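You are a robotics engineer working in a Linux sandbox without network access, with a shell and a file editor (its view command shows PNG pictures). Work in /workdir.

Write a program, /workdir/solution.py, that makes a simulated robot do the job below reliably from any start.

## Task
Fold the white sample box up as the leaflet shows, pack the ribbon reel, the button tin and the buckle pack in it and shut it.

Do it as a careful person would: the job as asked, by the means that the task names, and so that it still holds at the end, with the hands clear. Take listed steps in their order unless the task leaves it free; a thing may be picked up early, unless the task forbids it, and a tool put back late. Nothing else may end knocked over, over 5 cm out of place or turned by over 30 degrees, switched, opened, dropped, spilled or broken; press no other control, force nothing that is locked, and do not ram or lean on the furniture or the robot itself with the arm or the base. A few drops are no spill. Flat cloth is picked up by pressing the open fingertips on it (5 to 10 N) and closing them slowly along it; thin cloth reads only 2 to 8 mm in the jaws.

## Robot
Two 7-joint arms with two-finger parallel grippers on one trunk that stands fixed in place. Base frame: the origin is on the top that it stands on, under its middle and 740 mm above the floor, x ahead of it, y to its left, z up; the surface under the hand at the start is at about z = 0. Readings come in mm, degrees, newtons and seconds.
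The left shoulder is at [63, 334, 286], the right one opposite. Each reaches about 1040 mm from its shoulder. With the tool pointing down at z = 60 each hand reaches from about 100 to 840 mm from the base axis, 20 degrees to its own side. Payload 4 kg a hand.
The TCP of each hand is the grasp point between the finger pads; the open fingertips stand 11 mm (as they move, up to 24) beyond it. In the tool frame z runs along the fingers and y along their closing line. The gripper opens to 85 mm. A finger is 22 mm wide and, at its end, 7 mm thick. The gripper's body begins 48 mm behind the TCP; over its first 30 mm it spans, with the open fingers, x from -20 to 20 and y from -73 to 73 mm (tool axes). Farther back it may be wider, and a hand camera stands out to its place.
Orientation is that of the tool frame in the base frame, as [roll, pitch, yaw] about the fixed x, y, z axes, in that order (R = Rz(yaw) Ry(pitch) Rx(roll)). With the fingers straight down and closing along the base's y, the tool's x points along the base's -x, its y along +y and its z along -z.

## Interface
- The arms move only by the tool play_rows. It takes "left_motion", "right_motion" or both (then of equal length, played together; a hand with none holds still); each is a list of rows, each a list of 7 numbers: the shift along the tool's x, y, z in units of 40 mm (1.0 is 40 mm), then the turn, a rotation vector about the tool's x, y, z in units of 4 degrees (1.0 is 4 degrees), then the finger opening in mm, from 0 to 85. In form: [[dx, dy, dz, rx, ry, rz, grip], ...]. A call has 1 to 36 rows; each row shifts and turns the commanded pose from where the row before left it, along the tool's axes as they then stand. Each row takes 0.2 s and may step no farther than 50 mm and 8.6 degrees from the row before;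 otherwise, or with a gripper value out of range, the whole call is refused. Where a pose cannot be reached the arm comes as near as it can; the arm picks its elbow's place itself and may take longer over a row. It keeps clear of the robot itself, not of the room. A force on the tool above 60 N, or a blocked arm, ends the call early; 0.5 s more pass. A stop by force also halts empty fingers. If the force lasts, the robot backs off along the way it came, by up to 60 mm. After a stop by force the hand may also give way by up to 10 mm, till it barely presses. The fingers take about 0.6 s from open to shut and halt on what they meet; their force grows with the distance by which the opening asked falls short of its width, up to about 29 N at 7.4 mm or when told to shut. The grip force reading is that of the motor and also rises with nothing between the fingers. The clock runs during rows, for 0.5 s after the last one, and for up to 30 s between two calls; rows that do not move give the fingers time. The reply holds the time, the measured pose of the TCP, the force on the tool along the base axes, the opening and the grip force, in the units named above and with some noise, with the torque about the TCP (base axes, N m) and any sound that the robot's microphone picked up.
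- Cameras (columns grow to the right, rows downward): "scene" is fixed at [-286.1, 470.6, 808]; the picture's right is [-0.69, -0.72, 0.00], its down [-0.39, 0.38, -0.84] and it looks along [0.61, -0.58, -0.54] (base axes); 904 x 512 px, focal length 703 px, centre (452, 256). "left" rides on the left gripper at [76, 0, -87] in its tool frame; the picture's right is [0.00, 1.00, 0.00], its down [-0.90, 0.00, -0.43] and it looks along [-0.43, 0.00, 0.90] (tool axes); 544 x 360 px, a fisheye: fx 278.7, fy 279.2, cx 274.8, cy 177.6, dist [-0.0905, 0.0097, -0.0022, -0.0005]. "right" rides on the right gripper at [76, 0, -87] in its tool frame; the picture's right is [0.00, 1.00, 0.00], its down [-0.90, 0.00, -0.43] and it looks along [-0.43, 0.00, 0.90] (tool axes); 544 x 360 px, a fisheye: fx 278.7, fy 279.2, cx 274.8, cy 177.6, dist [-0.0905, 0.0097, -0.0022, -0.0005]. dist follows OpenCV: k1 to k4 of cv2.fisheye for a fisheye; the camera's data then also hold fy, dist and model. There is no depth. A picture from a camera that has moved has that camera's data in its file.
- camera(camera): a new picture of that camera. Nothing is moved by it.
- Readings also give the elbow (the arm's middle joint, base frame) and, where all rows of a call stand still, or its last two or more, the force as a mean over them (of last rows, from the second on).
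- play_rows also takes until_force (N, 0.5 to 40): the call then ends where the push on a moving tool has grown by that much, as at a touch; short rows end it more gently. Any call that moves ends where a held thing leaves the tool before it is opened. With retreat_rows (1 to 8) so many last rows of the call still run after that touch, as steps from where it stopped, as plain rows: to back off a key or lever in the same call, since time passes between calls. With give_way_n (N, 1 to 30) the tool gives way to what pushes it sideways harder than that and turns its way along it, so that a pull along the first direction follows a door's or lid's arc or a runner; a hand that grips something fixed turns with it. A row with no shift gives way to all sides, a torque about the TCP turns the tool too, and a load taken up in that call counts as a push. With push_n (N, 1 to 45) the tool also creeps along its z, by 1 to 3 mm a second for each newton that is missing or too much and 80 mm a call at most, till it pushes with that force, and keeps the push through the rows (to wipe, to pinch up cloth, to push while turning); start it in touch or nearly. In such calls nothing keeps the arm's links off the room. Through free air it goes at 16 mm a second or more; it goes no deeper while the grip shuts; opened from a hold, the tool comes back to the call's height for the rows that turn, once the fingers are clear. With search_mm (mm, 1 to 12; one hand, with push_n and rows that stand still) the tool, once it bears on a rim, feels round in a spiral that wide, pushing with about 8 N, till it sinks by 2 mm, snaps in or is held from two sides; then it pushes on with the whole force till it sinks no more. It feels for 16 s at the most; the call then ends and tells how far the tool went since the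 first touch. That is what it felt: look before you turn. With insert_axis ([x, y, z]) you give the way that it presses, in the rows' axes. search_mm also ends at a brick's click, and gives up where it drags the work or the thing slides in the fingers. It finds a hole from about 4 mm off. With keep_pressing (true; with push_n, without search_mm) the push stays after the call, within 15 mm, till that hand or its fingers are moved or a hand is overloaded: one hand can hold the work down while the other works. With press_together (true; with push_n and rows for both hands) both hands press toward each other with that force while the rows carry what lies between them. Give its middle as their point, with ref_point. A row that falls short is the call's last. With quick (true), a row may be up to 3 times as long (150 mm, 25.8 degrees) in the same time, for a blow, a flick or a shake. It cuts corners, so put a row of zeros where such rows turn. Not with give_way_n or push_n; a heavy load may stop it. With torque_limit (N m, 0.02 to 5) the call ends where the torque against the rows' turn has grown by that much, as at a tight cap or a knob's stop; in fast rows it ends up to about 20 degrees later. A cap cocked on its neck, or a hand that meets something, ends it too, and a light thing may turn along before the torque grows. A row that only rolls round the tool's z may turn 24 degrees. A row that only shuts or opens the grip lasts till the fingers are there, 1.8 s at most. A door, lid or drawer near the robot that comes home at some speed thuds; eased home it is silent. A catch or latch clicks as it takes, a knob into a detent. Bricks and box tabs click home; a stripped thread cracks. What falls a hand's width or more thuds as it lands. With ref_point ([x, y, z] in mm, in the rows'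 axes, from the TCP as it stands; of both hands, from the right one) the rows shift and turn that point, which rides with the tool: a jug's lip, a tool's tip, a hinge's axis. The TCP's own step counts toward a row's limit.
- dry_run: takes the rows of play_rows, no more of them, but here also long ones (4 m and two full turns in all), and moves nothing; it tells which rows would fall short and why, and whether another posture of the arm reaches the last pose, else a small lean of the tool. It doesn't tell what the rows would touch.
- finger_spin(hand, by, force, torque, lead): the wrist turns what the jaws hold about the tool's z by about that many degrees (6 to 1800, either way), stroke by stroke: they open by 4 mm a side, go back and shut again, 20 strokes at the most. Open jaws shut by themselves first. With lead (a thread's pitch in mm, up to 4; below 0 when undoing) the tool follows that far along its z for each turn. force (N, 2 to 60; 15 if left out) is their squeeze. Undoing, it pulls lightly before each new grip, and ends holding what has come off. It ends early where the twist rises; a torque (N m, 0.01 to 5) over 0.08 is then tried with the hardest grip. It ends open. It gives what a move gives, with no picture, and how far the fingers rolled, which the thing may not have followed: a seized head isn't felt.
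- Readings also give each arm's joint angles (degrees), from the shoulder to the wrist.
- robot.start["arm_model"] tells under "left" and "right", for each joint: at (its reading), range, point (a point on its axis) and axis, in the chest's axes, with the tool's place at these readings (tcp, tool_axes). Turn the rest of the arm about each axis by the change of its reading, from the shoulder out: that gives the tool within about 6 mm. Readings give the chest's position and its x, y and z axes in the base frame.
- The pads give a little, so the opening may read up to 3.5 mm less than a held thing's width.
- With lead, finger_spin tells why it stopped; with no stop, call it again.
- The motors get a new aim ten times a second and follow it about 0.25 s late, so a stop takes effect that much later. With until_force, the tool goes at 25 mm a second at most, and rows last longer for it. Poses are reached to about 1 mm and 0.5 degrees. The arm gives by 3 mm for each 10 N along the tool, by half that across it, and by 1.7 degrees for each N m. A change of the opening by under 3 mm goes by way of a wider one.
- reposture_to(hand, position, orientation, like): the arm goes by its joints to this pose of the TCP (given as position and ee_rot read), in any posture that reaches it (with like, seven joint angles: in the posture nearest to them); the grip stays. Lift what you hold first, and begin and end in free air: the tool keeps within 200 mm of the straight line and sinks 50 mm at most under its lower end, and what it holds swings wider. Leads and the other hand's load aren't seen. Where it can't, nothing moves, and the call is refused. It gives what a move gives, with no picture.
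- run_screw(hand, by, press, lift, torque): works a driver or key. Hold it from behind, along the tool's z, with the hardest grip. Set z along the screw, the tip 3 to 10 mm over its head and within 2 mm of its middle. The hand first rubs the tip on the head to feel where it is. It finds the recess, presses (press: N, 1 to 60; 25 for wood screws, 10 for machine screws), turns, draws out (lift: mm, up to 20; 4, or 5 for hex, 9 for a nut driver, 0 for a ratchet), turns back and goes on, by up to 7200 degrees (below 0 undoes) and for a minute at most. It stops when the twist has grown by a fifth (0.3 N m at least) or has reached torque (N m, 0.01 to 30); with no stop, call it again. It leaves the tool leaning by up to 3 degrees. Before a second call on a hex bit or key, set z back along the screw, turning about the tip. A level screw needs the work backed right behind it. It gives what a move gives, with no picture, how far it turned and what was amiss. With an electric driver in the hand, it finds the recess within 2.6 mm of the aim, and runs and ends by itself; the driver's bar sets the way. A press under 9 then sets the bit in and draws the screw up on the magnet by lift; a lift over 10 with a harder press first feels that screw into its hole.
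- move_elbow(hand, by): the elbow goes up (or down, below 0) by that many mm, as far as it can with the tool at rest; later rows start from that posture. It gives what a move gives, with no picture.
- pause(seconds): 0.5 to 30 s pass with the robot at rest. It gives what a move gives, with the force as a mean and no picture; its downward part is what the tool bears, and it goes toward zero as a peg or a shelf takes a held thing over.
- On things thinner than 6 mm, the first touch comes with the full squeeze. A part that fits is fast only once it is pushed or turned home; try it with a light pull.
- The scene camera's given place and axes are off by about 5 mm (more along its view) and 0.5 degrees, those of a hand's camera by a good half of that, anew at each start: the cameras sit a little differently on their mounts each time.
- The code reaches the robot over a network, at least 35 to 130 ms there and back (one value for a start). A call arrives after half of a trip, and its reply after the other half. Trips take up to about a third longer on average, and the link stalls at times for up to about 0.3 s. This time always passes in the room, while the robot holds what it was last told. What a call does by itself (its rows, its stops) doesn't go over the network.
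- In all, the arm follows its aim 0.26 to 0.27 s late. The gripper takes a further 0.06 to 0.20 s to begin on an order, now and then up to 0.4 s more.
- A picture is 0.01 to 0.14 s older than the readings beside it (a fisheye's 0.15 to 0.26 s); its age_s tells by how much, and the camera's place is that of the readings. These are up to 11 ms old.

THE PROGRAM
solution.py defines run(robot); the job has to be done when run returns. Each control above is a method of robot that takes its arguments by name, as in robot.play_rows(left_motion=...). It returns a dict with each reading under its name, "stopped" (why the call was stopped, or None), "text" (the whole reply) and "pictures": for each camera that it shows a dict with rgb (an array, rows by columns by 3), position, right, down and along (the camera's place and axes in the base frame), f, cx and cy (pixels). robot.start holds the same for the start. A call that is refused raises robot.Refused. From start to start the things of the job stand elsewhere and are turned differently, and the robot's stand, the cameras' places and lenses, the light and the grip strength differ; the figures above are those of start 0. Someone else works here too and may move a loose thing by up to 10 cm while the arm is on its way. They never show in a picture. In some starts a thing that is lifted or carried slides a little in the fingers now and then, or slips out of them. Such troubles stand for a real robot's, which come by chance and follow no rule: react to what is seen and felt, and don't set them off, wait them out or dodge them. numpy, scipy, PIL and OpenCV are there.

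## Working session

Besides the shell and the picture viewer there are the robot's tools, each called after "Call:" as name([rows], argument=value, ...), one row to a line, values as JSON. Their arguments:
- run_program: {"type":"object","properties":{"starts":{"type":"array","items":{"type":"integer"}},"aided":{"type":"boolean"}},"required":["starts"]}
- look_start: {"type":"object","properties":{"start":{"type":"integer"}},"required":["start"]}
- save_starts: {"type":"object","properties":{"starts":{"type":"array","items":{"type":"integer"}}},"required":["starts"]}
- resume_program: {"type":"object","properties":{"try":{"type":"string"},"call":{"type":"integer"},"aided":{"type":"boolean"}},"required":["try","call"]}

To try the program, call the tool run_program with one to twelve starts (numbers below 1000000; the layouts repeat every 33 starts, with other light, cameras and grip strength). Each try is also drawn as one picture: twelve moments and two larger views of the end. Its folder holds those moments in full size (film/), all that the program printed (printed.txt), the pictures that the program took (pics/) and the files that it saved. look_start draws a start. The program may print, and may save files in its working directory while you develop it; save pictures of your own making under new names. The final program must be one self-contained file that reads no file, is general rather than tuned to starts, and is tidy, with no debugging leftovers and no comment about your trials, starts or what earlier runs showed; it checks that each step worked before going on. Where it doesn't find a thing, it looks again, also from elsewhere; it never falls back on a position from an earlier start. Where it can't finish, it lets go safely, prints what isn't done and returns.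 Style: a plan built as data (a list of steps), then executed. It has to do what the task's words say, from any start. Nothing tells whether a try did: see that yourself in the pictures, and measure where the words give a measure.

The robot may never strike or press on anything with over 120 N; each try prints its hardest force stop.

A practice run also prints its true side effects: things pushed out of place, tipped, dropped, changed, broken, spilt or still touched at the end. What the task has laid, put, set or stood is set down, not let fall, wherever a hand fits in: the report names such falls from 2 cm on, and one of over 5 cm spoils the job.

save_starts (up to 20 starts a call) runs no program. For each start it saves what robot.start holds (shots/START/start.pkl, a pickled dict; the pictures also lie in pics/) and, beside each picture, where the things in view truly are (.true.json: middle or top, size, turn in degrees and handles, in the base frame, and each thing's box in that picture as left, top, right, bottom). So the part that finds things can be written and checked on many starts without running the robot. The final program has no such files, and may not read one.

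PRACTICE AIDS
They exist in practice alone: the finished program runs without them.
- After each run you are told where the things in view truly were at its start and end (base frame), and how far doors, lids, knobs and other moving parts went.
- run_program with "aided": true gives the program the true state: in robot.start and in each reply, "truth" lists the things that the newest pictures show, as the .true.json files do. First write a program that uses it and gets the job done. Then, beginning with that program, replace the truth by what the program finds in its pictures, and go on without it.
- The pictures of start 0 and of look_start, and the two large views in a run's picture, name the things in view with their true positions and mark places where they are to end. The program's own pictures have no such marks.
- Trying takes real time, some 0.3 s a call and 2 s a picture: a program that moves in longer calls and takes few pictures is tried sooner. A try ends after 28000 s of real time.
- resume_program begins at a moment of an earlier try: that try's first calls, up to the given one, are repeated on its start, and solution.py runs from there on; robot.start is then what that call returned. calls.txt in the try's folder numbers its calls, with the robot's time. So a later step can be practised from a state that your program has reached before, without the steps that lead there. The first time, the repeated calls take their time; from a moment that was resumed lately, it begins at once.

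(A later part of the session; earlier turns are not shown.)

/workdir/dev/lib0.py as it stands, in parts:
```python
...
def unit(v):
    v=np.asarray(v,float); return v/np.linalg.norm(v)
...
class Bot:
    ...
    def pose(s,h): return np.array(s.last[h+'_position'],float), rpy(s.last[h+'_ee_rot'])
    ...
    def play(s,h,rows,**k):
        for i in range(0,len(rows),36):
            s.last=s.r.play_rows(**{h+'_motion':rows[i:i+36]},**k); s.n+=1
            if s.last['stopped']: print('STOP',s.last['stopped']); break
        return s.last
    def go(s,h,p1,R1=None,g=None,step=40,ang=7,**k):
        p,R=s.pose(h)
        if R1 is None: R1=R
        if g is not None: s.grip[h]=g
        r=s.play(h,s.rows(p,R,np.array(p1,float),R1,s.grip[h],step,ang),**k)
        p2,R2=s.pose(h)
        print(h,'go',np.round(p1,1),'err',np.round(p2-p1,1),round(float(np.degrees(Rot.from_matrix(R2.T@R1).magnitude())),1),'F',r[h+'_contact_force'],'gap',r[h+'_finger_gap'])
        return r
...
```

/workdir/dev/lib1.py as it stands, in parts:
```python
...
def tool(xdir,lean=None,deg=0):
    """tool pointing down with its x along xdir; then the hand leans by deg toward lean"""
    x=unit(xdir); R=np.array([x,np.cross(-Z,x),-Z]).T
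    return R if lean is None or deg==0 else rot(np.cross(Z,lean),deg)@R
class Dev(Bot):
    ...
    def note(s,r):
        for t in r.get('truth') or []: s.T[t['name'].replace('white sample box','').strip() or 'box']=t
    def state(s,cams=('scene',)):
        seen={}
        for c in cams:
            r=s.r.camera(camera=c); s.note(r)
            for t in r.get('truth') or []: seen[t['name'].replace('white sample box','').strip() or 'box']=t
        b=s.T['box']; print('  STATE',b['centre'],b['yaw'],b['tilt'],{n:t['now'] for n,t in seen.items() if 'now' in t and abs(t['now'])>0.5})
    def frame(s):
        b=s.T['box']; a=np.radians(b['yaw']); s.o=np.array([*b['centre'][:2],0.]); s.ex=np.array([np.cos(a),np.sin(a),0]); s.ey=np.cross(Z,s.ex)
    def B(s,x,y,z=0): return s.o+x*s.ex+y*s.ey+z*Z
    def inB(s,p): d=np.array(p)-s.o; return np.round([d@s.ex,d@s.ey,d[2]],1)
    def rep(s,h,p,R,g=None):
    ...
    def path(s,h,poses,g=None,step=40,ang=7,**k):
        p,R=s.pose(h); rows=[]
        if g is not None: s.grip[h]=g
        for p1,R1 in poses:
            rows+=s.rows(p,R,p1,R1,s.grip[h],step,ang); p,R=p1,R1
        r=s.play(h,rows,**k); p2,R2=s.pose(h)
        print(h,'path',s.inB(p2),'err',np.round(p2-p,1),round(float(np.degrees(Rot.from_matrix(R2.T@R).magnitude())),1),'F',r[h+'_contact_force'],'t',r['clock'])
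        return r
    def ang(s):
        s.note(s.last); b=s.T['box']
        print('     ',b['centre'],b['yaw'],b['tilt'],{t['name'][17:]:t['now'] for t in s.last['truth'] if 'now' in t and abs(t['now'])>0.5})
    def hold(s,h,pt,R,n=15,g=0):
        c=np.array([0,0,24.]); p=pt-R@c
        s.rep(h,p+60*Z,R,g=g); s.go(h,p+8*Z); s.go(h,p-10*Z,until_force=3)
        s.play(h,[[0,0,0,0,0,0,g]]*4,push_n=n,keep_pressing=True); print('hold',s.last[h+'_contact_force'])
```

Call:
run_program(starts=[33], aided=true)

```text
start 33: the program ran to its end; ended at 33 s after 21 calls; force stops 0; side effects: trim box is still touched; picture: runs/006_start33/film.png
truly, at the start (base frame, mm): white sample box middle [462.0, -267.0, 2.0], turned 12.0 degrees; ribbon reel middle [793.0, -621.0, 19.0], turned 44.0 degrees; white sample box inside top [461.0, -265.0, 3.0], turned 12.0 degrees; button tin middle [735.0, -559.0, 18.0], turned 44.0 degrees; buckle pack middle [667.0, -488.0, 18.0], turned 44.0 degrees; sample box leaflet middle [281.0, -534.0, 133.0], turned 152.0 degrees; white sample box left front ear middle [366.0, -402.0, 2.0], turned to -0.0 degrees (shut 90.0, open 0.0); white sample box left side middle [342.0, -292.0, 2.0], turned to 0.0 degrees (shut 90.0, open 0.0); white sample box right lid wing middle [525.0, -26.0, 2.0], turned to 0.0 degrees (shut 90.0, open 0.0); white sample box wall top middle [491.0, -405.0, 2.0], turned to -0.0 degrees (shut 90.0, open 0.0); white sample box inner wall middle [497.0, -433.0, 2.0], turned to -0.0 degrees (shut 90.0, open 0.0); white sample box front wall middle [485.0, -377.0, 2.0], turned to -0.0 degrees (shut 90.0, open 0.0); white sample box right back ear middle [558.0, -132.0, 2.0], turned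 to 0.0 degrees (shut 90.0, open 0.0); white sample box lid middle [416.0, -52.0, 2.0], turned to -0.0 degrees (shut 90.0, open 0.0); white sample box lid flap middle [395.0, 48.0, 2.0], turned to 0.0 degrees (shut 90.0, open 0.0); white sample box back wall middle [438.0, -157.0, 2.0], turned to -0.0 degrees (shut 90.0, open 0.0)
truly, at the end (base frame, mm): white sample box middle [464.0, -270.0, 2.0], turned 12.0 degrees; ribbon reel middle [793.0, -621.0, 19.0], turned 44.0 degrees; button tin middle [735.0, -559.0, 18.0], turned 44.0 degrees; buckle pack middle [667.0, -488.0, 18.0], turned 44.0 degrees; white sample box right side middle [584.0, -245.0, 2.0], turned to 0.0 degrees (shut 90.0, open 0.0); white sample box back wall middle [441.0, -160.0, 2.0], turned to 0.0 degrees (shut 90.0, open 0.0); white sample box left side middle [345.0, -296.0, 2.0], turned to 0.0 degrees (shut 90.0, open 0.0); white sample box left back ear middle [322.0, -186.0, 2.0], turned to 0.1 degrees (shut 90.0, open 0.0); white sample box right front ear middle [607.0, -355.0, 2.0], turned to -0.0 degrees (shut 90.0, open 0.0); white sample box right back ear middle [560.0, -135.0, 2.0], turned to 0.0 degrees (shut 90.0, open 0.0); white sample box front wall middle [488.0, -380.0, 2.0], turned to -0.0 degrees (shut 90.0, open 0.0); white sample box left front ear middle [368.0, -406.0, 2.0], turned to -0.0 degrees (shut 90.0, open 0.0); white sample box wall top middle [494.0, -408.0, 2.0], turned to -0.0 degrees (shut 90.0, open 0.0); white sample box lid middle [418.0, -56.0, 2.0], turned to -0.0 degrees (shut 90.0, open 0.0); white sample box inner wall middle [500.0, -436.0, 2.0], turned to -0.0 degrees (shut 90.0, open 0.0); white sample box left lid wing middle [308.0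, -76.0, 2.0], turned to 0.0 degrees (shut 90.0, open 0.0)
truly, parts that move: white sample box left front ear turns from 90 (shut) to 0 (open) degrees: -0 at the start, -0 to -0 on the way, -0 at the end; white sample box left side turns from 90 (shut) to 0 (open) degrees: 0 at the start, 0 to 0 on the way, 0 at the end; white sample box right lid wing turns from 90 (shut) to 0 (open) degrees: 0 at the start, 0 to 0 on the way, 0 at the end; white sample box wall top turns from 90 (shut) to 0 (open) degrees: -0 at the start, -0 to -0 on the way, -0 at the end; white sample box inner wall turns from 90 (shut) to 0 (open) degrees: -0 at the start, -0 to -0 on the way, -0 at the end; white sample box front wall turns from 90 (shut) to 0 (open) degrees: -0 at the start, -0 to -0 on the way, -0 at the end; white sample box right back ear turns from 90 (shut) to 0 (open) degrees: 0 at the start, 0 to 0 on the way, 0 at the end; white sample box lid turns from 90 (shut) to 0 (open) degrees: -0 at the start, -0 to -0 on the way, -0 at the end
left rep [55.1, 49.5, -9.4, 77.2, 22.0, 36.1, 147.0] [-0.2  0.7 -0.3] 5.1 None
left go [ 420.4 -238.3   33.6] err [ 0.1 -1.   0. ] 0.0 F [-0.9, 0.0, 1.0] gap 0.1
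STOP stopped in row 1 (left hand): the force on the tool changed by as much as was asked; the commanded pose now lies on the row's line, as far along as the tool got
left go [ 420.4 -238.3   15.6] err [-0.3 -0.5 13.5] 0.1 F [-0.9, -0.1, 1.3] gap 0.1
hold [-3.9, 5.9, 13.4]
right rep [7.6, 53.8, -0.8, 63.5, 0.9, 68.7, 3.4] [-0.2  0.4 -0.2] 18.9 None
right go [ 633.9 -250.9   30.7] err [ 0.4 -1.3  0.5] 0.2 F [0.2, 0.7, 0.5] gap 0.0
STOP stopped in row 1 (right hand): the force on the tool changed by as much as was asked; the commanded pose now lies on the row's line, as far along as the tool got
right go [ 633.9 -250.9   17.7] err [-0.2  0.   7.5] 0.5 F [-0.6, -0.3, 0.8] gap 0.0
z0 2.5
right go [ 633.9 -250.9   25.7] err [-0.1  0.  -0.5] 0.1 F [0.1, 0.5, -0.4] gap 0.0
right go [ 616.3 -254.7   25.7] err [0.2 0.6 0.8] 0.1 F [-0.4, 0.8, 0.8] gap 0.0
      [464.0, -270.0, 2.0] 12.0 0 {}
x0 140.4 [-4.0, 2.9, 13.1]
right path [152.4 -20.7  29. ] err [-0.1 -0.8 -1.1] 0.1 F [-0.3, 0.1, 0.2] t 25.0
5 [-3.3, 3.6, 12.8]
      [464.0, -270.0, 2.0] 12.0 0 {}
right path [152.6 -19.4  34.2] err [ 0.4  0.7 -0.3] 0.4 F [-0.4, -0.6, -0.7] t 26.2
10 [-2.4, 2.8, 13.3]
      [464.0, -270.0, 2.0] 12.0 0 {}
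right path [149.2 -19.5  44.4] err [-0.7  0.3  1.4] 0.4 F [0.1, -0.1, 0.1] t 27.4
20 [-4.1, 3.9, 14.2]
      [464.0, -270.0, 2.0] 12.0 0 {}
right path [146.3 -20.1  50.4] err [ 0.3 -0.  -0.6] 0.1 F [-0.6, 0.0, -0.1] t 28.6
30 [-3.4, 3.5, 14.7]
      [464.0, -270.0, 2.0] 12.0 0 {}
right path [137.9 -20.9  61.4] err [ 0.  -0.9 -0. ] 0.1 F [0.6, 0.1, 0.0] t 29.8
45 [-3.0, 3.7, 15.7]
      [464.0, -270.0, 2.0] 12.0 0 {}
right path [127.7 -19.4  69.6] err [-0.1  0.6  0.1] 0.4 F [-0.2, -0.1, -1.4] t 31.0
60 [-3.6, 3.7, 14.1]
      [464.0, -270.0, 2.0] 12.0 0 {}
right path [115.4 -20.3  74.9] err [ 0.  -0.3  0.4] 0.2 F [0.2, 0.5, -0.1] t 32.2
75 [-3.5, 3.8, 14.4]
      [464.0, -270.0, 2.0] 12.0 0 {}
  STATE [464.0, -270.0, 2.0] 12.0 0 {}
```

```bash
cd /workdir && python3 - <<'EOF'
s=open('dev/lib1.py').read()
s=s.replace("push_n=n,keep_pressing=True)","push_n=n,keep_pressing=True,insert_axis=(R.T@-Z).tolist())")
open('dev/lib1.py','w').write(s)
EOF
cat > dev/e3.py <<'EOF'
def run(robot):
    b=Dev(robot); b.frame(); ex,ey=b.ex,b.ey
    b.hold('left',b.B(-50,50,3),tool(unit(ey-0.7*ex),unit(ey-0.7*ex),20)); b.ang(); b.frame()
    h='right'
    R=tool(-ey,ex,8); sg=np.sign(R[:,1]@ex); c=np.array([0,sg*42.5,11.2])
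    P=lambda x,z,R=R:b.B(x,-40,z)-R@c
    b.rep(h,P(165,60),R,g=85)
    b.go(h,P(156,8),R); b.go(h,P(156,-5),R,until_force=2)
    z0=b.inB(b.pose(h)[0]+R@c)[2]; print('z0',z0)
    b.go(h,P(142,z0),R,step=2,until_force=4); b.ang()
    x0,_,z0=b.inB(b.pose(h)[0]+R@c); print('x0',x0,z0, b.last['left_contact_force'])
    prev=0
    for a in (5,10,20,30,45,60,75):
        b.path(h,[(P(x0-51.5+50.5*np.cos(t),z0+50.5*np.sin(t)),R) for t in np.radians(np.linspace(prev,a,4)[1:])]); prev=a
        print(a,b.last['left_contact_force']); b.ang()
    b.state(('scene','left','right'))
EOF
cat dev/lib0.py dev/kin.py dev/lib1.py dev/e3.py > solution.py
```

```text
(no output)
```

Call:
run_program(starts=[0], aided=true)

```text
start 0: the program ran to its end; ended at 26 s after 19 calls; force stops 0; side effects: trim box is still touched; picture: runs/007_start0/film.png
truly, at the start (base frame, mm): white sample box middle [462.0, -267.0, 2.0], turned 12.0 degrees; ribbon reel middle [793.0, -621.0, 19.0], turned 44.0 degrees; white sample box inside top [461.0, -265.0, 3.0], turned 12.0 degrees; button tin middle [735.0, -559.0, 18.0], turned 44.0 degrees; buckle pack middle [667.0, -488.0, 18.0], turned 44.0 degrees; sample box leaflet middle [281.0, -534.0, 133.0], turned 152.0 degrees; white sample box right lid wing middle [525.0, -26.0, 2.0], turned to 0.0 degrees (shut 90.0, open 0.0); white sample box inner wall middle [497.0, -433.0, 2.0], turned to -0.0 degrees (shut 90.0, open 0.0); white sample box right back ear middle [558.0, -132.0, 2.0], turned to 0.0 degrees (shut 90.0, open 0.0); white sample box left front ear middle [366.0, -402.0, 2.0], turned to -0.0 degrees (shut 90.0, open 0.0); white sample box wall top middle [491.0, -405.0, 2.0], turned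 to -0.0 degrees (shut 90.0, open 0.0); white sample box lid middle [416.0, -52.0, 2.0], turned to -0.0 degrees (shut 90.0, open 0.0); white sample box front wall middle [485.0, -377.0, 2.0], turned to -0.0 degrees (shut 90.0, open 0.0); white sample box back wall middle [438.0, -157.0, 2.0], turned to -0.0 degrees (shut 90.0, open 0.0); white sample box lid flap middle [395.0, 48.0, 2.0], turned to 0.0 degrees (shut 90.0, open 0.0); white sample box right side middle [581.0, -241.0, 2.0], turned to 0.0 degrees (shut 90.0, open 0.0)
truly, at the end (base frame, mm): white sample box middle [462.0, -269.0, 2.0], turned 12.0 degrees; white sample box inside top [462.0, -267.0, 3.0], turned 12.0 degrees; buckle pack middle [667.0, -488.0, 18.0], turned 44.0 degrees; white sample box back wall middle [439.0, -159.0, 2.0], turned to 0.1 degrees (shut 90.0, open 0.0); white sample box left back ear middle [320.0, -185.0, 2.0], turned to 0.1 degrees (shut 90.0, open 0.0); white sample box left side middle [343.0, -294.0, 2.0], turned to 0.1 degrees (shut 90.0, open 0.0); white sample box right side middle [582.0, -244.0, 2.0], turned to 1.3 degrees (shut 90.0, open 0.0); white sample box right front ear middle [605.0, -354.0, 2.0], turned to -0.0 degrees (shut 90.0, open 0.0); white sample box front wall middle [485.0, -379.0, 2.0], turned to -0.0 degrees (shut 90.0, open 0.0); white sample box wall top middle [491.0, -407.0, 2.0], turned to -0.0 degrees (shut 90.0, open 0.0); white sample box inner wall middle [497.0, -435.0, 2.0], turned to -0.0 degrees (shut 90.0, open 0.0); white sample box right back ear middle [559.0, -135.0, 2.0], turned to 0.0 degrees (shut 90.0, open 0.0); white sample box lid middle [417.0, -54.0, 2.0], turned to -0.1 degrees (shut 90.0, open 0.0);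 white sample box left lid wing middle [307.0, -74.0, 2.0], turned to 0.0 degrees (shut 90.0, open 0.0); white sample box left front ear middle [366.0, -404.0, 2.0], turned to -0.0 degrees (shut 90.0, open 0.0); white sample box right lid wing middle [526.0, -28.0, 2.0], turned to -0.0 degrees (shut 90.0, open 0.0)
truly, parts that move: white sample box right lid wing turns from 90 (shut) to 0 (open) degrees: 0 at the start, 0 to 0 on the way, -0 at the end; white sample box inner wall turns from 90 (shut) to 0 (open) degrees: -0 at the start, -0 to -0 on the way, -0 at the end; white sample box right back ear turns from 90 (shut) to 0 (open) degrees: 0 at the start, 0 to 0 on the way, 0 at the end; white sample box left front ear turns from 90 (shut) to 0 (open) degrees: -0 at the start, -0 to -0 on the way, -0 at the end; white sample box wall top turns from 90 (shut) to 0 (open) degrees: -0 at the start, -0 to -0 on the way, -0 at the end; white sample box lid turns from 90 (shut) to 0 (open) degrees: -0 at the start, -0.1 to -0 on the way, -0.1 at the end; white sample box front wall turns from 90 (shut) to 0 (open) degrees: -0 at the start, -0 to -0 on the way, -0 at the end; white sample box back wall turns from 90 (shut) to 0 (open) degrees: -0 at the start, -0 to 0.1 on the way, 0.1 at the end
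left rep [58.7, 46.6, -4.8, 83.0, 18.1, 33.0, 147.6] [ 0.3  0.6 -0.4] 5.5 None
left go [ 396.7 -222.9   33.6] err [-0.4 -0.9  0.6] 0.0 F [-0.1, -0.1, 0.4] gap 0.2
STOP stopped in row 1 (left hand): the force on the tool changed by as much as was asked; the commanded pose now lies on the row's line, as far along as the tool got
left go [ 396.7 -222.9   15.6] err [ 0.3 -0.4 13.7] 0.1 F [-0.5, 0.9, 0.8] gap 0.2
hold [-2.3, 3.4, 13.7]
      [462.0, -268.0, 2.0] 12.0 0 {}
right rep [7.8, 49.2, 4.1, 75.3, -2.3, 63.9, -81.7] [-0.7  0.2 -0.4] 13.1 None
right go [ 583.3 -283.1   25. ] err [0.7 1.4 0.4] 0.4 F [-0.6, -0.4, -0.3] gap 85.2
STOP stopped in row 1 (right hand): the force on the tool changed by as much as was asked; the commanded pose now lies on the row's line, as far along as the tool got
right go [ 583.3 -283.1   12. ] err [ 0.8 -0.7  5.2] 0.2 F [0.2, -0.6, 0.9] gap 85.2
z0 0.2
STOP stopped in row 8 (right hand): the force on the tool changed by as much as was asked; the commanded pose now lies on the row's line, as far along as the tool got
right go [ 569.6 -286.    17.2] err [ 4.7  1.1 -0.2] 0.4 F [1.9, 0.1, 1.1] gap 85.2
      [462.0, -269.0, 2.0] 12.0 0 {}
x0 146.9 -0.0 [-2.2, 4.9, 14.7]
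right path [106.5 -41.4  21. ] err [ 1.6 -1.  -0.4] 0.4 F [0.1, -0.1, 0.6] t 18.9
5 [-1.9, 4.5, 14.4]
      [462.0, -269.0, 2.0] 12.0 0 {'right side': 1.3}
right path [105.4 -39.4  25.6] err [ 0.7  0.8 -0.2] 0.4 F [-0.2, -0.6, 0.2] t 20.1
10 [-2.8, 3.7, 14.4]
      [462.0, -269.0, 2.0] 12.0 0 {'right side': 1.3}
right path [101.4 -40.5  34.3] err [-0.8 -0.6  0. ] 0.3 F [0.8, 0.2, -0.1] t 21.3
20 [-2.1, 4.0, 13.6]
      [462.0, -269.0, 2.0] 12.0 0 {'right side': 1.3}
right path [ 97.8 -40.6  43. ] err [-0.7 -0.8  0.7] 0.3 F [-0.2, -0.1, -0.3] t 22.5
30 [-1.9, 4.7, 13.8]
      [462.0, -269.0, 2.0] 12.0 0 {'right side': 1.3}
right path [ 90.7 -39.5  52.7] err [-0.   0.5 -0. ] 0.4 F [-0.3, -1.0, 1.0] t 23.7
45 [-2.1, 4.2, 13.1]
      [462.0, -269.0, 2.0] 12.0 0 {'right side': 1.3}
right path [ 81.1 -39.3  60.2] err [ 0.8  0.9 -0.5] 0.7 F [0.5, 0.0, 0.2] t 24.9
60 [-2.4, 3.5, 15.1]
      [462.0, -269.0, 2.0] 12.0 0 {'right side': 1.3}
right path [ 66.4 -39.3  65.7] err [-1.7  0.4 -0.1] 0.4 F [-0.4, -0.5, -0.3] t 26.1
75 [-2.1, 3.5, 14.1]
      [462.0, -269.0, 2.0] 12.0 0 {'right side': 1.3}
  STATE [462.0, -269.0, 2.0] 12.0 0 {'right side': 1.3}
```

```bash
cd /workdir && cat > dev/e3.py <<'EOF'
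def run(robot):
    b=Dev(robot); b.frame(); ex,ey=b.ex,b.ey
    h='right'
    R=tool(-ey,ex,8); sg=np.sign(R[:,1]@ex); c=np.array([0,sg*42.5,11.2])
    P=lambda x,z,R=R:b.B(x,-40,z)-R@c
    b.rep(h,P(165,60),R,g=85)
    def show(t): print(t,b.last[h+'_position'],b.last[h+'_ee_rot'],b.last[h+'_contact_force'])
    show('a')
    for i in range(4): b.play(h,[[0,0,0,0,0,0,85]]); show('zero')
    for i in range(3):
        b.play(h,[[0.25,0,0,0,0,0,85],[-0.25,0,0,0,0,0,85]]); show('xx')
    for i in range(4):
        b.play(h,[[0,0,0.025,0,0,0,85]]); show('1mm')
    for i in range(3):
        b.play(h,[[1,0,0,0,0,0,85],[-1,0,0,0,0,0,85],[0,0,0,0,0,0,85],[0,0,0,0,0,0,85]]); show('XX')
    b.hold('left',b.B(-50,50,3),tool(unit(ey-0.7*ex),unit(ey-0.7*ex),20),n=25); b.ang(); b.frame()
    b.go(h,P(156,8),R); b.go(h,P(156,-5),R,until_force=2)
    z0=b.inB(b.pose(h)[0]+R@c)[2]; print('z0',z0)
    b.go(h,P(142,z0),R,step=2,until_force=4); b.ang()
    x0,_,z0=b.inB(b.pose(h)[0]+R@c); print('x0',x0,z0, b.last['left_contact_force'])
    prev=0; p,R=b.pose(h); pc=P(x0,z0)
    for a in (0,5,10,20,30,45,60,75):
        rows=[]
        for t in np.radians(np.linspace(prev,a,4)[1:]):
            pn=P(x0-51.5+48.5*np.cos(t),z0+48.5*np.sin(t)); rows+=b.rows(pc,R,pn,R,85); pc=pn
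        b.play(h,rows); prev=a
        print(a,np.round(b.pose(h)[0]-pc,1),b.last['right_contact_force'],b.last['left_contact_force'],b.last['right_finger_gap']); b.ang()
    b.state(('scene','left','right'))
EOF
cat dev/lib0.py dev/kin.py dev/lib1.py dev/e3.py > solution.py
```

```text
(no output)
```

Call:
run_program(starts=[0], aided=true)

```text
start 0: the program ran to its end; ended at 41 s after 34 calls; force stops 0; side effects: trim box is still touched; picture: runs/008_start0/film.png
truly, at the start (base frame, mm): white sample box middle [462.0, -267.0, 2.0], turned 12.0 degrees; ribbon reel middle [793.0, -621.0, 19.0], turned 44.0 degrees; white sample box inside top [461.0, -265.0, 3.0], turned 12.0 degrees; button tin middle [735.0, -559.0, 18.0], turned 44.0 degrees; buckle pack middle [667.0, -488.0, 18.0], turned 44.0 degrees; sample box leaflet middle [281.0, -534.0, 133.0], turned 152.0 degrees; white sample box right lid wing middle [525.0, -26.0, 2.0], turned to 0.0 degrees (shut 90.0, open 0.0); white sample box inner wall middle [497.0, -433.0, 2.0], turned to -0.0 degrees (shut 90.0, open 0.0); white sample box right back ear middle [558.0, -132.0, 2.0], turned to 0.0 degrees (shut 90.0, open 0.0); white sample box left front ear middle [366.0, -402.0, 2.0], turned to -0.0 degrees (shut 90.0, open 0.0); white sample box wall top middle [491.0, -405.0, 2.0], turned to -0.0 degrees (shut 90.0, open 0.0); white sample box lid middle [416.0, -52.0, 2.0], turned to -0.0 degrees (shut 90.0, open 0.0); white sample box front wall middle [485.0, -377.0, 2.0], turned to -0.0 degrees (shut 90.0, open 0.0); white sample box back wall middle [438.0, -157.0, 2.0], turned to -0.0 degrees (shut 90.0, open 0.0); white sample box lid flap middle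 [395.0, 48.0, 2.0], turned to 0.0 degrees (shut 90.0, open 0.0); white sample box right side middle [581.0, -241.0, 2.0], turned to 0.0 degrees (shut 90.0, open 0.0)
truly, at the end (base frame, mm): white sample box middle [463.0, -270.0, 2.0], turned 12.0 degrees; white sample box inside top [462.0, -268.0, 3.0], turned 12.0 degrees; buckle pack middle [667.0, -488.0, 18.0], turned 44.0 degrees; white sample box back wall middle [440.0, -160.0, 2.0], turned to 0.2 degrees (shut 90.0, open 0.0); white sample box right side middle [582.0, -245.0, 2.0], turned to 0.1 degrees (shut 90.0, open 0.0); white sample box left back ear middle [320.0, -185.0, 2.0], turned to 0.1 degrees (shut 90.0, open 0.0); white sample box left side middle [343.0, -295.0, 2.0], turned to 0.1 degrees (shut 90.0, open 0.0); white sample box right front ear middle [605.0, -355.0, 2.0], turned to -0.0 degrees (shut 90.0, open 0.0); white sample box front wall middle [486.0, -380.0, 2.0], turned to -0.0 degrees (shut 90.0, open 0.0); white sample box wall top middle [492.0, -408.0, 2.0], turned to -0.0 degrees (shut 90.0, open 0.0); white sample box inner wall middle [497.0, -436.0, 2.0], turned to -0.0 degrees (shut 90.0, open 0.0); white sample box right back ear middle [559.0, -135.0, 2.0], turned to 0.1 degrees (shut 90.0, open 0.0); white sample box lid middle [418.0, -55.0, 2.0], turned to -0.2 degrees (shut 90.0, open 0.0); white sample box left lid wing middle [308.0, -75.0, 2.0], turned to 0.0 degrees (shut 90.0, open 0.0); white sample box left front ear middle [366.0, -405.0, 2.0], turned to -0.0 degrees (shut 90.0, open 0.0); white sample box right lid wing middle [527.0, -29.0, 2.0], turned to 0.0 degrees (shut 90.0, open 0.0)
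truly, parts that move: white sample box right lid wing turns from 90 (shut) to 0 (open) degrees: 0 at the start, 0 to 0 on the way, 0 at the end; white sample box inner wall turns from 90 (shut) to 0 (open) degrees: -0 at the start, -0 to -0 on the way, -0 at the end; white sample box right back ear turns from 90 (shut) to 0 (open) degrees: 0 at the start, 0 to 0.1 on the way, 0.1 at the end; white sample box left front ear turns from 90 (shut) to 0 (open) degrees: -0 at the start, -0 to -0 on the way, -0 at the end; white sample box wall top turns from 90 (shut) to 0 (open) degrees: -0 at the start, -0 to -0 on the way, -0 at the end; white sample box lid turns from 90 (shut) to 0 (open) degrees: -0 at the start, -0.2 to -0 on the way, -0.2 at the end; white sample box front wall turns from 90 (shut) to 0 (open) degrees: -0 at the start, -0 to -0 on the way, -0 at the end; white sample box back wall turns from 90 (shut) to 0 (open) degrees: -0 at the start, -0 to 0.2 on the way, 0.2 at the end
171.9, 0.0, -78.1] [-0.2, 0.7, 0.1]
xx [592.2, -280.3, 77.5] [171.8, 0.0, -78.2] [-0.1, 0.3, 0.4]
1mm [592.6, -280.2, 77.0] [171.9, 0.0, -78.2] [-1.0, 0.1, -0.2]
1mm [592.5, -280.1, 75.6] [171.9, 0.0, -78.2] [-0.4, 0.4, 0.7]
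1mm [592.3, -280.0, 74.6] [171.9, 0.0, -78.2] [0.1, 0.6, 0.0]
1mm [592.4, -280.1, 73.5] [171.9, 0.0, -78.2] [-0.1, 0.1, 0.8]
XX [593.1, -279.7, 74.3] [171.9, 0.0, -78.2] [-0.5, 0.1, 0.0]
XX [591.9, -281.3, 74.1] [171.9, 0.0, -78.2] [-0.4, 0.2, 0.7]
XX [589.1, -280.5, 74.7] [171.9, 0.0, -78.2] [0.4, 1.1, 0.8]
left rep [58.8, 46.6, -4.9, 83.1, 18.7, 32.9, 147.2] [-0.3  0.2 -0.5] 23.1 None
left go [ 396.7 -222.9   33.6] err [ 1.9 -1.  -0.1] 0.0 F [-1.1, -0.9, 0.4] gap 0.1
STOP stopped in row 1 (left hand): the force on the tool changed by as much as was asked; the commanded pose now lies on the row's line, as far along as the tool got
left go [ 396.7 -222.9   15.6] err [ 1.9 -0.2 13.6] 0.0 F [-0.3, -0.7, -0.3] gap 0.1
hold [-4.5, 8.3, 23.8]
      [463.0, -268.0, 2.0] 12.0 0 {}
right go [ 584.3 -283.1   25. ] err [-2.1 -2.2 -0.6] 0.3 F [0.3, 0.6, -0.2] gap 85.2
STOP stopped in row 1 (right hand): the force on the tool changed by as much as was asked; the commanded pose now lies on the row's line, as far along as the tool got
right go [ 584.3 -283.1   12. ] err [-0.3 -1.   5.1] 0.3 F [-0.8, 0.2, 0.4] gap 85.2
z0 0.1
STOP stopped in row 7 (right hand): the force on the tool changed by as much as was asked; the commanded pose now lies on the row's line, as far along as the tool got
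right go [ 570.6 -286.    17.1] err [4.  2.4 0.3] 0.4 F [0.3, 0.5, -0.2] gap 85.2
      [463.0, -269.0, 2.0] 12.0 0 {}
x0 146.4 0.4 [-3.8, 7.4, 24.0]
0 [2.6 1.7 0.6] [3.3, -1.0, -0.6] [-3.8, 6.5, 24.9] 85.2
      [463.0, -269.0, 2.0] 12.0 0 {'right side': 1.2}
5 [1.9 1.4 0.6] [6.2, -0.7, -1.0] [-3.9, 6.9, 24.6] 85.2
      [463.0, -269.0, 2.0] 12.0 0 {'right side': 6.0}
10 [0.7 1.1 1. ] [-1.2, 0.2, 0.1] [-3.3, 6.9, 24.0] 85.2
      [463.0, -270.0, 2.0] 12.0 0 {}
20 [0.1 1.3 0.2] [-0.4, -0.5, -0.1] [-4.3, 5.7, 23.7] 85.2
      [463.0, -270.0, 2.0] 12.0 0 {}
30 [ 0.5  1.9 -0.2] [0.7, 0.0, -0.3] [-3.5, 6.9, 23.5] 85.2
      [463.0, -270.0, 2.0] 12.0 0 {}
45 [0.2 1.8 0.4] [0.2, 0.2, -0.6] [-3.6, 6.4, 23.6] 85.2
      [463.0, -270.0, 2.0] 12.0 0 {}
60 [0.5 1.  0.1] [0.1, 0.8, 0.8] [-3.9, 6.6, 23.0] 85.2
      [463.0, -270.0, 2.0] 12.0 0 {}
75 [1.  1.3 0.6] [0.0, -0.2, 1.1] [-3.1, 6.5, 23.0] 85.2
      [463.0, -270.0, 2.0] 12.0 0 {}
  STATE [463.0, -270.0, 2.0] 12.0 0 {}
```

```bash
cd /workdir && head -12 runs/008_start0/printed.txt
```

```text
right rep [7.5, 49.2, 3.3, 75.2, -1.7, 63.8, -82.4] [ 0.2  0.3 -0.1] 3.8 None
a [592.3, -279.9, 76.9] [171.8, 0.0, -78.1] [-0.2, -0.1, -0.1]
zero [592.3, -280.1, 77.1] [171.9, 0.0, -78.2] [0.2, 0.0, -0.3]
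zero [592.3, -280.1, 77.1] [171.9, 0.0, -78.2] [-0.8, -0.6, -0.1]
zero [592.3, -280.1, 77.1] [171.9, 0.0, -78.2] [-0.3, 0.4, 0.8]
zero [592.3, -280.1, 77.1] [171.9, 0.0, -78.2] [0.0, 1.1, 1.0]
xx [592.5, -279.4, 78.0] [171.9, 0.0, -78.2] [-0.9, 0.2, -0.8]
xx [592.9, -280.1, 78.4] [171.9, 0.0, -78.1] [-0.2, 0.7, 0.1]
xx [592.2, -280.3, 77.5] [171.8, 0.0, -78.2] [-0.1, 0.3, 0.4]
1mm [592.6, -280.2, 77.0] [171.9, 0.0, -78.2] [-1.0, 0.1, -0.2]
1mm [592.5, -280.1, 75.6] [171.9, 0.0, -78.2] [-0.4, 0.4, 0.7]
1mm [592.3, -280.0, 74.6] [171.9, 0.0, -78.2] [0.1, 0.6, 0.0]
```

```bash
cd /workdir && cat >> dev/lib1.py <<'EOF'
    def fine(s,h,p,R,g=None):
        s.play(h,s.rows(*s.pose(h),p,R,s.grip[h] if g is None else g)); s.grip[h]=s.grip[h] if g is None else g
        for i in range(2):
            if np.linalg.norm(s.pose(h)[0]-p)>0.7: s.play(h,s.rows(*s.pose(h),p,R,s.grip[h]))
    def now(s,n):
        for t in s.last['truth']:
            if t['name'].endswith(n) and 'now' in t: return t['now']
    def play(s,h,rows,**k):
        for i in range(0,len(rows),36):
            s.last=s.r.play_rows(**{h+'_motion':rows[i:i+36]},**k); s.n+=1
            if s.last['stopped']:
                if 'as was asked' not in s.last['stopped']: print('STOP',s.last['stopped'])
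                break
        return s.last
    def seq(s,h,poses,g=None,**k):
        p,R=s.pose(h); rows=[]
        if g is not None: s.grip[h]=g
        for p1,R1 in poses:
            rows+=s.rows(p,R,p1,R1,s.grip[h],45,8); p,R=p1,R1
        return s.play(h,rows,**k)
EOF
cat > dev/e3.py <<'EOF'
def run(robot):
    b=Dev(robot); b.frame(); ex,ey=b.ex,b.ey
    h='right'
    b.hold('left',b.B(-50,50,3),tool(unit(ey-0.7*ex),unit(ey-0.7*ex),20),n=25); b.ang(); b.frame()
    first=True
    for kind,tilt,pre in [('pad',8,3),('pad',3,3),('pad',15,3),('back',0,3),('back',5,3),('side',0,3),('side',3,3)]:
        g=85 if kind=='pad' else 0
        R=tool(ex if kind=='side' else -ey,ex,tilt); sg=np.sign(R[:,1]@ex)
        c={'pad':np.array([0,sg*42.5,11.2]),'back':np.array([0,-sg*7,24.]),'side':np.array([-11,0,24.])}[kind]
        P=lambda x,z,R=R:b.B(x,-40,z)-R@c
        if first: b.rep(h,P(165,60),R,g=85); first=False
        b.fine(h,P(160,40),R,g); b.fine(h,P(156,6),R); b.seq(h,[(P(156,-5),R)],until_force=2)
        z0=b.inB(b.pose(h)[0]+R@c)[2]
        b.seq(h,[(P(x,z0),R) for x in np.arange(155,140,-1.)],until_force=4)
        x0,_,z1=b.inB(b.pose(h)[0]+R@c)
        r=51.5-pre
        b.seq(h,[(P(x0-51.5+r*np.cos(t),z0+r*np.sin(t)),R) for t in np.radians([0,0,3,8,14,20,26])])
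        print(kind,tilt,pre,'z0',z0,z1,'x0',x0,'end',b.inB(b.pose(h)[0]+R@c),b.last['right_contact_force'],'ANGLE',b.now('right side'))
        b.last=robot.pause(seconds=2); print('   2 s later',b.now('right side'),b.last['right_contact_force'])
        b.seq(h,[(P(165,25),R)]); print('   free',b.now('right side'))
        if b.now('right side')>0.5:
            R0=tool(-ey); b.fine(h,b.B(135,-40,70),R0,0); b.seq(h,[(b.B(135,-40,20),R0)],until_force=6); b.seq(h,[(b.B(135,-40,60),R0)]); print('   flattened',b.now('right side'))
        b.note(b.last); b.frame()
EOF
cat dev/lib0.py dev/kin.py dev/lib1.py dev/e3.py > solution.py
```

```text
(no output)
```

Call:
run_program(starts=[0], aided=true)

```text
start 0: the program ran to its end; ended at 118 s after 83 calls; force stops 0; side effects: trim box is still touched; picture: runs/009_start0/film.png
truly, at the start (base frame, mm): white sample box middle [462.0, -267.0, 2.0], turned 12.0 degrees; ribbon reel middle [793.0, -621.0, 19.0], turned 44.0 degrees; white sample box inside top [461.0, -265.0, 3.0], turned 12.0 degrees; button tin middle [735.0, -559.0, 18.0], turned 44.0 degrees; buckle pack middle [667.0, -488.0, 18.0], turned 44.0 degrees; sample box leaflet middle [281.0, -534.0, 133.0], turned 152.0 degrees; white sample box right lid wing middle [525.0, -26.0, 2.0], turned to 0.0 degrees (shut 90.0, open 0.0); white sample box inner wall middle [497.0, -433.0, 2.0], turned to -0.0 degrees (shut 90.0, open 0.0); white sample box right back ear middle [558.0, -132.0, 2.0], turned to 0.0 degrees (shut 90.0, open 0.0); white sample box left front ear middle [366.0, -402.0, 2.0], turned to -0.0 degrees (shut 90.0, open 0.0); white sample box wall top middle [491.0, -405.0, 2.0], turned to -0.0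 degrees (shut 90.0, open 0.0); white sample box lid middle [416.0, -52.0, 2.0], turned to -0.0 degrees (shut 90.0, open 0.0); white sample box front wall middle [485.0, -377.0, 2.0], turned to -0.0 degrees (shut 90.0, open 0.0); white sample box back wall middle [438.0, -157.0, 2.0], turned to -0.0 degrees (shut 90.0, open 0.0); white sample box lid flap middle [395.0, 48.0, 2.0], turned to 0.0 degrees (shut 90.0, open 0.0); white sample box right side middle [581.0, -241.0, 2.0], turned to 0.0 degrees (shut 90.0, open 0.0)
truly, at the end (base frame, mm): white sample box middle [462.0, -275.0, 2.0], turned 10.0 degrees; ribbon reel middle [793.0, -621.0, 19.0], turned 44.0 degrees; white sample box inside top [461.0, -274.0, 3.0], turned 10.0 degrees; button tin middle [735.0, -559.0, 18.0], turned 44.0 degrees; buckle pack middle [667.0, -488.0, 18.0], turned 44.0 degrees; white sample box right side middle [582.0, -254.0, 2.0], turned to 0.1 degrees (shut 90.0, open 0.0); white sample box back wall middle [442.0, -165.0, 2.0], turned to 0.2 degrees (shut 90.0, open 0.0); white sample box left back ear middle [322.0, -186.0, 2.0], turned to 0.2 degrees (shut 90.0, open 0.0); white sample box left side middle [341.0, -296.0, 2.0], turned to 0.2 degrees (shut 90.0, open 0.0); white sample box right front ear middle [601.0, -365.0, 2.0], turned to -0.0 degrees (shut 90.0, open 0.0); white sample box right back ear middle [562.0, -144.0, 2.0], turned to 0.1 degrees (shut 90.0, open 0.0); white sample box lid middle [424.0, -59.0, 2.0], turned to -0.2 degrees (shut 90.0, open 0.0); white sample box left lid wing middle [313.0, -75.0, 2.0], turned to 0.0 degrees (shut 90.0, open 0.0); white sample box front wall middle [481.0, -386.0, 2.0], turned to -0.0 degrees (shut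 90.0, open 0.0); white sample box left front ear middle [361.0, -407.0, 2.0], turned to -0.0 degrees (shut 90.0, open 0.0); white sample box wall top middle [486.0, -414.0, 2.0], turned to -0.0 degrees (shut 90.0, open 0.0)
truly, parts that move: white sample box right lid wing turns from 90 (shut) to 0 (open) degrees: 0 at the start, 0 to 0 on the way, 0 at the end; white sample box inner wall turns from 90 (shut) to 0 (open) degrees: -0 at the start, -0 to -0 on the way, -0 at the end; white sample box right back ear turns from 90 (shut) to 0 (open) degrees: 0 at the start, 0 to 0.1 on the way, 0.1 at the end; white sample box left front ear turns from 90 (shut) to 0 (open) degrees: -0 at the start, -0 to -0 on the way, -0 at the end; white sample box wall top turns from 90 (shut) to 0 (open) degrees: -0 at the start, -0 to -0 on the way, -0 at the end; white sample box lid turns from 90 (shut) to 0 (open) degrees: -0 at the start, -0.2 to -0 on the way, -0.2 at the end; white sample box front wall turns from 90 (shut) to 0 (open) degrees: -0 at the start, -0 to -0 on the way, -0 at the end; white sample box back wall turns from 90 (shut) to 0 (open) degrees: -0 at the start, -0 to 0.2 on the way, 0.2 at the end
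left rep [58.9, 46.5, -4.8, 83.1, 18.9, 32.7, 146.8] [ 0.4 -0.  -0.3] 5.5 None
left go [ 396.7 -222.9   33.6] err [-0.3 -0.2  1. ] 0.0 F [-0.1, 0.0, 0.5] gap 0.2
left go [ 396.7 -222.9   15.6] err [ 0.1 -0.3 13.7] 0.1 F [0.6, 0.4, 0.4] gap 0.2
hold [-4.9, 8.1, 25.3]
      [463.0, -268.0, 2.0] 12.0 0 {}
right rep [7.9, 49.2, 4.6, 75.3, -2.8, 63.7, -81.3] [-0.5  0.  -0.5] 12.9 None
pad 8 3 z0 0.4 0.5 x0 146.5 end [137.9 -39.6  20.2] [-0.6, 0.9, 0.4] ANGLE 0.0
   2 s later 0.0 [0.1, 0.4, 0.8]
   free 0.0
pad 3 3 z0 -0.1 -0.7 x0 147.2 end [138.6 -40.   19.8] [-0.7, -1.6, 0.2] ANGLE 0.1
   2 s later 0.1 [0.9, 0.3, -0.1]
   free 0.1
pad 15 3 z0 0.8 1.6 x0 147.0 end [138.7 -39.6  21.3] [0.4, -0.5, 0.3] ANGLE 0.0
   2 s later 0.0 [-0.1, 0.3, 0.0]
   free 0.0
back 0 3 z0 0.0 0.2 x0 146.2 end [139.7 -39.9  21.3] [0.7, -0.1, 0.5] ANGLE 0.0
   2 s later 0.0 [-0.1, -0.9, 0.4]
   free 0.0
back 5 3 z0 1.2 0.7 x0 147.4 end [139.4 -40.2  21.4] [0.6, 0.1, 0.1] ANGLE 0.3
   2 s later 0.3 [0.0, 0.0, -0.4]
   free 0.3
side 0 3 z0 0.0 0.0 x0 147.2 end [139.8 -40.5  19.5] [-0.9, 1.3, -0.3] ANGLE 0.0
   2 s later 0.0 [0.4, 0.8, 0.5]
   free 0.0
side 3 3 z0 0.9 1.7 x0 147.0 end [140.  -39.   21.8] [0.1, -0.2, -0.3] ANGLE 0.1
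   2 s later 0.1 [1.0, 0.7, 0.4]
   free 0.1
```

```bash
cd /workdir && cat > dev/e3.py <<'EOF'
def run(robot):
    b=Dev(robot); b.frame(); ex,ey=b.ex,b.ey
    h='right'
    b.hold('left',b.B(-50,10,3),tool(unit(0.5*ey-ex),unit(0.5*ey-ex),15),n=35); b.ang(); b.frame()
    first=True
    for kind,tilt,F in [('pad',6,12),('back',3,12),('side',2,12)]:
        g=85 if kind=='pad' else 0
        R=tool(ex if kind=='side' else -ey,ex,tilt); sg=np.sign(R[:,1]@ex)
        c={'pad':np.array([0,sg*42.5,11.2]),'back':np.array([0,-sg*7,24.]),'side':np.array([-11,0,24.])}[kind]
        P=lambda x,z,R=R:b.B(x,0,z)-R@c
        if first: b.rep(h,P(165,60),R,g=85); first=False
        b.fine(h,P(160,40),R,g); b.fine(h,P(156,6),R); b.seq(h,[(P(156,-5),R)],until_force=2)
        z0=b.inB(b.pose(h)[0]+R@c)[2]
        b.seq(h,[(P(x,z0),R) for x in np.arange(155,140,-1.)],until_force=4)
        x0,_,z1=b.inB(b.pose(h)[0]+R@c)
        print(kind,tilt,F,'z0',z0,z1,'x0',x0)
        for dz in (0,1,1,2,2,2,3,3,4,4,5,5):
            b.play(h,[[*(R.T@Z*dz/80).tolist(),0,0,0,g]]*2,push_n=F,insert_axis=(R.T@-ex).tolist())
            f=np.array(b.last['right_contact_force']); q=b.inB(b.pose(h)[0]+R@c)
            print('   ',q,np.round([f@ex,f[2]],1),'ANGLE',b.now('right side'),b.last['right_finger_gap'],b.last['clock'])
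            if q[2]>5 and b.now('right side')<2: break
        b.seq(h,[(P(165,45),R)]); print('   free',b.now('right side'))
        if b.now('right side')>0.5:
            R0=tool(-ey); b.fine(h,b.B(135,-40,70),R0,0); b.seq(h,[(b.B(135,-40,20),R0)],until_force=6); b.seq(h,[(b.B(135,-40,60),R0)]); print('   flattened',b.now('right side'))
        b.note(b.last); b.frame()
EOF
cat dev/lib0.py dev/kin.py dev/lib1.py dev/e3.py > solution.py
```

```text
(no output)
```

Call:
run_program(starts=[0], aided=true)

```text
start 0: the program ran to its end; ended at 99 s after 80 calls; force stops 0; side effects: trim box is still touched; picture: runs/010_start0/film.png
truly, at the start (base frame, mm): white sample box middle [462.0, -267.0, 2.0], turned 12.0 degrees; ribbon reel middle [793.0, -621.0, 19.0], turned 44.0 degrees; white sample box inside top [461.0, -265.0, 3.0], turned 12.0 degrees; button tin middle [735.0, -559.0, 18.0], turned 44.0 degrees; buckle pack middle [667.0, -488.0, 18.0], turned 44.0 degrees; sample box leaflet middle [281.0, -534.0, 133.0], turned 152.0 degrees; white sample box right lid wing middle [525.0, -26.0, 2.0], turned to 0.0 degrees (shut 90.0, open 0.0); white sample box inner wall middle [497.0, -433.0, 2.0], turned to -0.0 degrees (shut 90.0, open 0.0); white sample box right back ear middle [558.0, -132.0, 2.0], turned to 0.0 degrees (shut 90.0, open 0.0); white sample box left front ear middle [366.0, -402.0, 2.0], turned to -0.0 degrees (shut 90.0, open 0.0); white sample box wall top middle [491.0, -405.0, 2.0], turned to -0.0 degrees (shut 90.0, open 0.0); white sample box lid middle [416.0, -52.0, 2.0], turned to -0.0 degrees (shut 90.0, open 0.0); white sample box front wall middle [485.0, -377.0, 2.0], turned to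 -0.0 degrees (shut 90.0, open 0.0); white sample box back wall middle [438.0, -157.0, 2.0], turned to -0.0 degrees (shut 90.0, open 0.0); white sample box lid flap middle [395.0, 48.0, 2.0], turned to 0.0 degrees (shut 90.0, open 0.0); white sample box right side middle [581.0, -241.0, 2.0], turned to 0.0 degrees (shut 90.0, open 0.0)
truly, at the end (base frame, mm): white sample box middle [463.0, -274.0, 2.0], turned 12.0 degrees; ribbon reel middle [793.0, -621.0, 19.0], turned 44.0 degrees; white sample box inside top [463.0, -272.0, 3.0], turned 12.0 degrees; button tin middle [735.0, -559.0, 18.0], turned 44.0 degrees; buckle pack middle [667.0, -488.0, 18.0], turned 44.0 degrees; white sample box right side middle [583.0, -248.0, 6.0], turned to 10.7 degrees (shut 90.0, open 0.0); white sample box left side middle [344.0, -299.0, 2.0], turned to 0.1 degrees (shut 90.0, open 0.0); white sample box right front ear middle [606.0, -358.0, 6.0], turned to 0.1 degrees (shut 90.0, open 0.0); white sample box back wall middle [440.0, -164.0, 2.0], turned to 0.1 degrees (shut 90.0, open 0.0); white sample box left back ear middle [321.0, -190.0, 2.0], turned to 0.2 degrees (shut 90.0, open 0.0); white sample box front wall middle [487.0, -384.0, 2.0], turned to 0.0 degrees (shut 90.0, open 0.0); white sample box left front ear middle [368.0, -409.0, 2.0], turned to 0.0 degrees (shut 90.0, open 0.0); white sample box right back ear middle [559.0, -139.0, 6.0], turned to 0.2 degrees (shut 90.0, open 0.0); white sample box wall top middle [493.0, -412.0, 2.0], turned to -0.0 degrees (shut 90.0, open 0.0); white sample box inner wall middle [499.0, -440.0, 2.0], turned to -0.0 degrees (shut 90.0, open 0.0); white sample box lid middle [418.0, -59.0, 2.0], turned to -0.1 degrees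 (shut 90.0, open 0.0)
truly, parts that move: white sample box right lid wing turns from 90 (shut) to 0 (open) degrees: 0 at the start, 0 to 0 on the way, 0 at the end; white sample box inner wall turns from 90 (shut) to 0 (open) degrees: -0 at the start, -0 to -0 on the way, -0 at the end; white sample box right back ear turns from 90 (shut) to 0 (open) degrees: 0 at the start, 0 to 0.2 on the way, 0.2 at the end; white sample box left front ear turns from 90 (shut) to 0 (open) degrees: -0 at the start, -0 to -0 on the way, 0 at the end; white sample box wall top turns from 90 (shut) to 0 (open) degrees: -0 at the start, -0 to -0 on the way, -0 at the end; white sample box lid turns from 90 (shut) to 0 (open) degrees: -0 at the start, -0.1 to -0 on the way, -0.1 at the end; white sample box front wall turns from 90 (shut) to 0 (open) degrees: -0 at the start, -0 to -0 on the way, 0 at the end; white sample box back wall turns from 90 (shut) to 0 (open) degrees: -0 at the start, -0 to 0.1 on the way, 0.1 at the end
4.2] err [1.  0.4 1.3] 0.1 F [0.0, -0.1, 1.0] gap 0.2
left go [ 405.  -266.1   16.2] err [ 0.3  0.2 12.8] 0.0 F [0.1, 0.3, 0.4] gap 0.2
hold [-5.1, 9.5, 29.4]
      [463.0, -269.0, 2.0] 12.0 0 {}
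right rep [10.6, 47.6, 2.2, 78.8, -1.4, 59.6, -86.1] [ 0.3  0.3 -0.4] 11.6 None
pad 6 12 z0 0.4 0.1 x0 147.3
    [146.5  -1.1   0.4] [12.9 -0.3] ANGLE 1.2 85.9 21.6
    [146.1  -1.3   1.2] [12.8 -0.2] ANGLE 1.7 85.9 22.6
    [145.8  -1.3   2.4] [10.5  0. ] ANGLE 3.5 85.9 23.6
    [145.8  -1.4   4.2] [10.5 -0.3] ANGLE 5.3 85.9 24.7
    [145.5  -1.4   5.7] [11.1 -0.7] ANGLE 7.3 85.9 25.7
    [145.   -1.4   8.1] [11.6 -2. ] ANGLE 9.7 85.9 26.7
    [144.6  -1.6  10.5] [11.1 -1.1] ANGLE 12.4 85.9 27.7
    [143.7  -1.8  13.4] [ 8.8 -2. ] ANGLE 15.7 85.9 28.7
    [142.5  -1.7  17.3] [10.  -0.7] ANGLE 20.4 85.9 29.7
    [140.6  -1.6  21.5] [ 8.4 -1.3] ANGLE 25.5 85.9 30.7
    [132.4  -0.9  24. ] [-0.  -0.1] ANGLE 7.8 85.1 31.7
    [124.4  -0.5  31.4] [-1.4  0.2] ANGLE 7.8 85.1 32.8
   free 7.8
   flattened 6.6
back 3 12 z0 0.9 0.7 x0 151.1
    [150.5  -0.    2.8] [9.4 1.3] ANGLE 9.2 0.0 50.3
    [ 1.504e+02 -1.000e-01  4.000e+00] [11.2  1.8] ANGLE 10.6 0.0 51.4
    [149.8   0.    5.3] [11.6  1.7] ANGLE 12.3 0.0 52.4
    [ 1.491e+02 -1.000e-01  7.700e+00] [10.7  1.9] ANGLE 14.8 0.0 53.4
    [148.2  -0.2   9.7] [10.8  1.9] ANGLE 17.2 0.0 54.4
    [147.6   0.   11.6] [10.5  0.9] ANGLE 19.6 0.0 55.4
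    [146.6  -0.4  14.5] [11.   0.1] ANGLE 22.9 0.0 56.4
    [145.5  -0.3  17. ] [10.8  0.8] ANGLE 26.1 0.0 57.4
    [143.8  -0.   20.3] [10.  -0.6] ANGLE 30.2 0.0 58.4
    [141.8  -0.2  23.5] [8.7 0.5] ANGLE 33.3 0.0 59.5
    [1.351e+02 1.000e-01 2.670e+01] [ 0.6 -0.5] ANGLE 11.2 0.0 60.5
    [124.6  -0.   31.4] [-0.5  0. ] ANGLE 11.2 0.0 61.5
   free 11.2
   flattened 8.3
side 2 12 z0 0.7 1.5 x0 147.0
    [146.3  -0.5   2.7] [7.9 1. ] ANGLE 11.4 0.0 78.8
    [145.8  -0.4   4.6] [10.7  1.3] ANGLE 13.6 0.0 79.8
    [145.5  -0.6   5.7] [12.1  0.9] ANGLE 14.5 0.0 80.8
    [145.1  -0.3   7.3] [11.5  0.7] ANGLE 16.6 0.0 81.8
    [144.4  -0.4   9.5] [11.3  1.4] ANGLE 19.1 0.0 82.9
    [143.6  -0.5  11.8] [10.9  1.8] ANGLE 22.0 0.0 83.9
    [142.4  -0.6  14.4] [9.3 1.7] ANGLE 25.2 0.0 84.9
    [141.2  -0.5  17.2] [10.2  1.5] ANGLE 28.6 0.0 85.9
    [139.4  -0.4  20.8] [9.8 0.7] ANGLE 33.0 0.0 86.9
    [137.1  -0.6  24.2] [7.3 0. ] ANGLE 38.0 0.0 87.9
    [133.7  -0.5  28.6] [6.1 0.7] ANGLE 44.2 0.0 88.9
    [129.4  -0.5  32.6] [4.6 0.2] ANGLE 51.0 0.0 89.9
   free 21.4
   flattened 10.7
```

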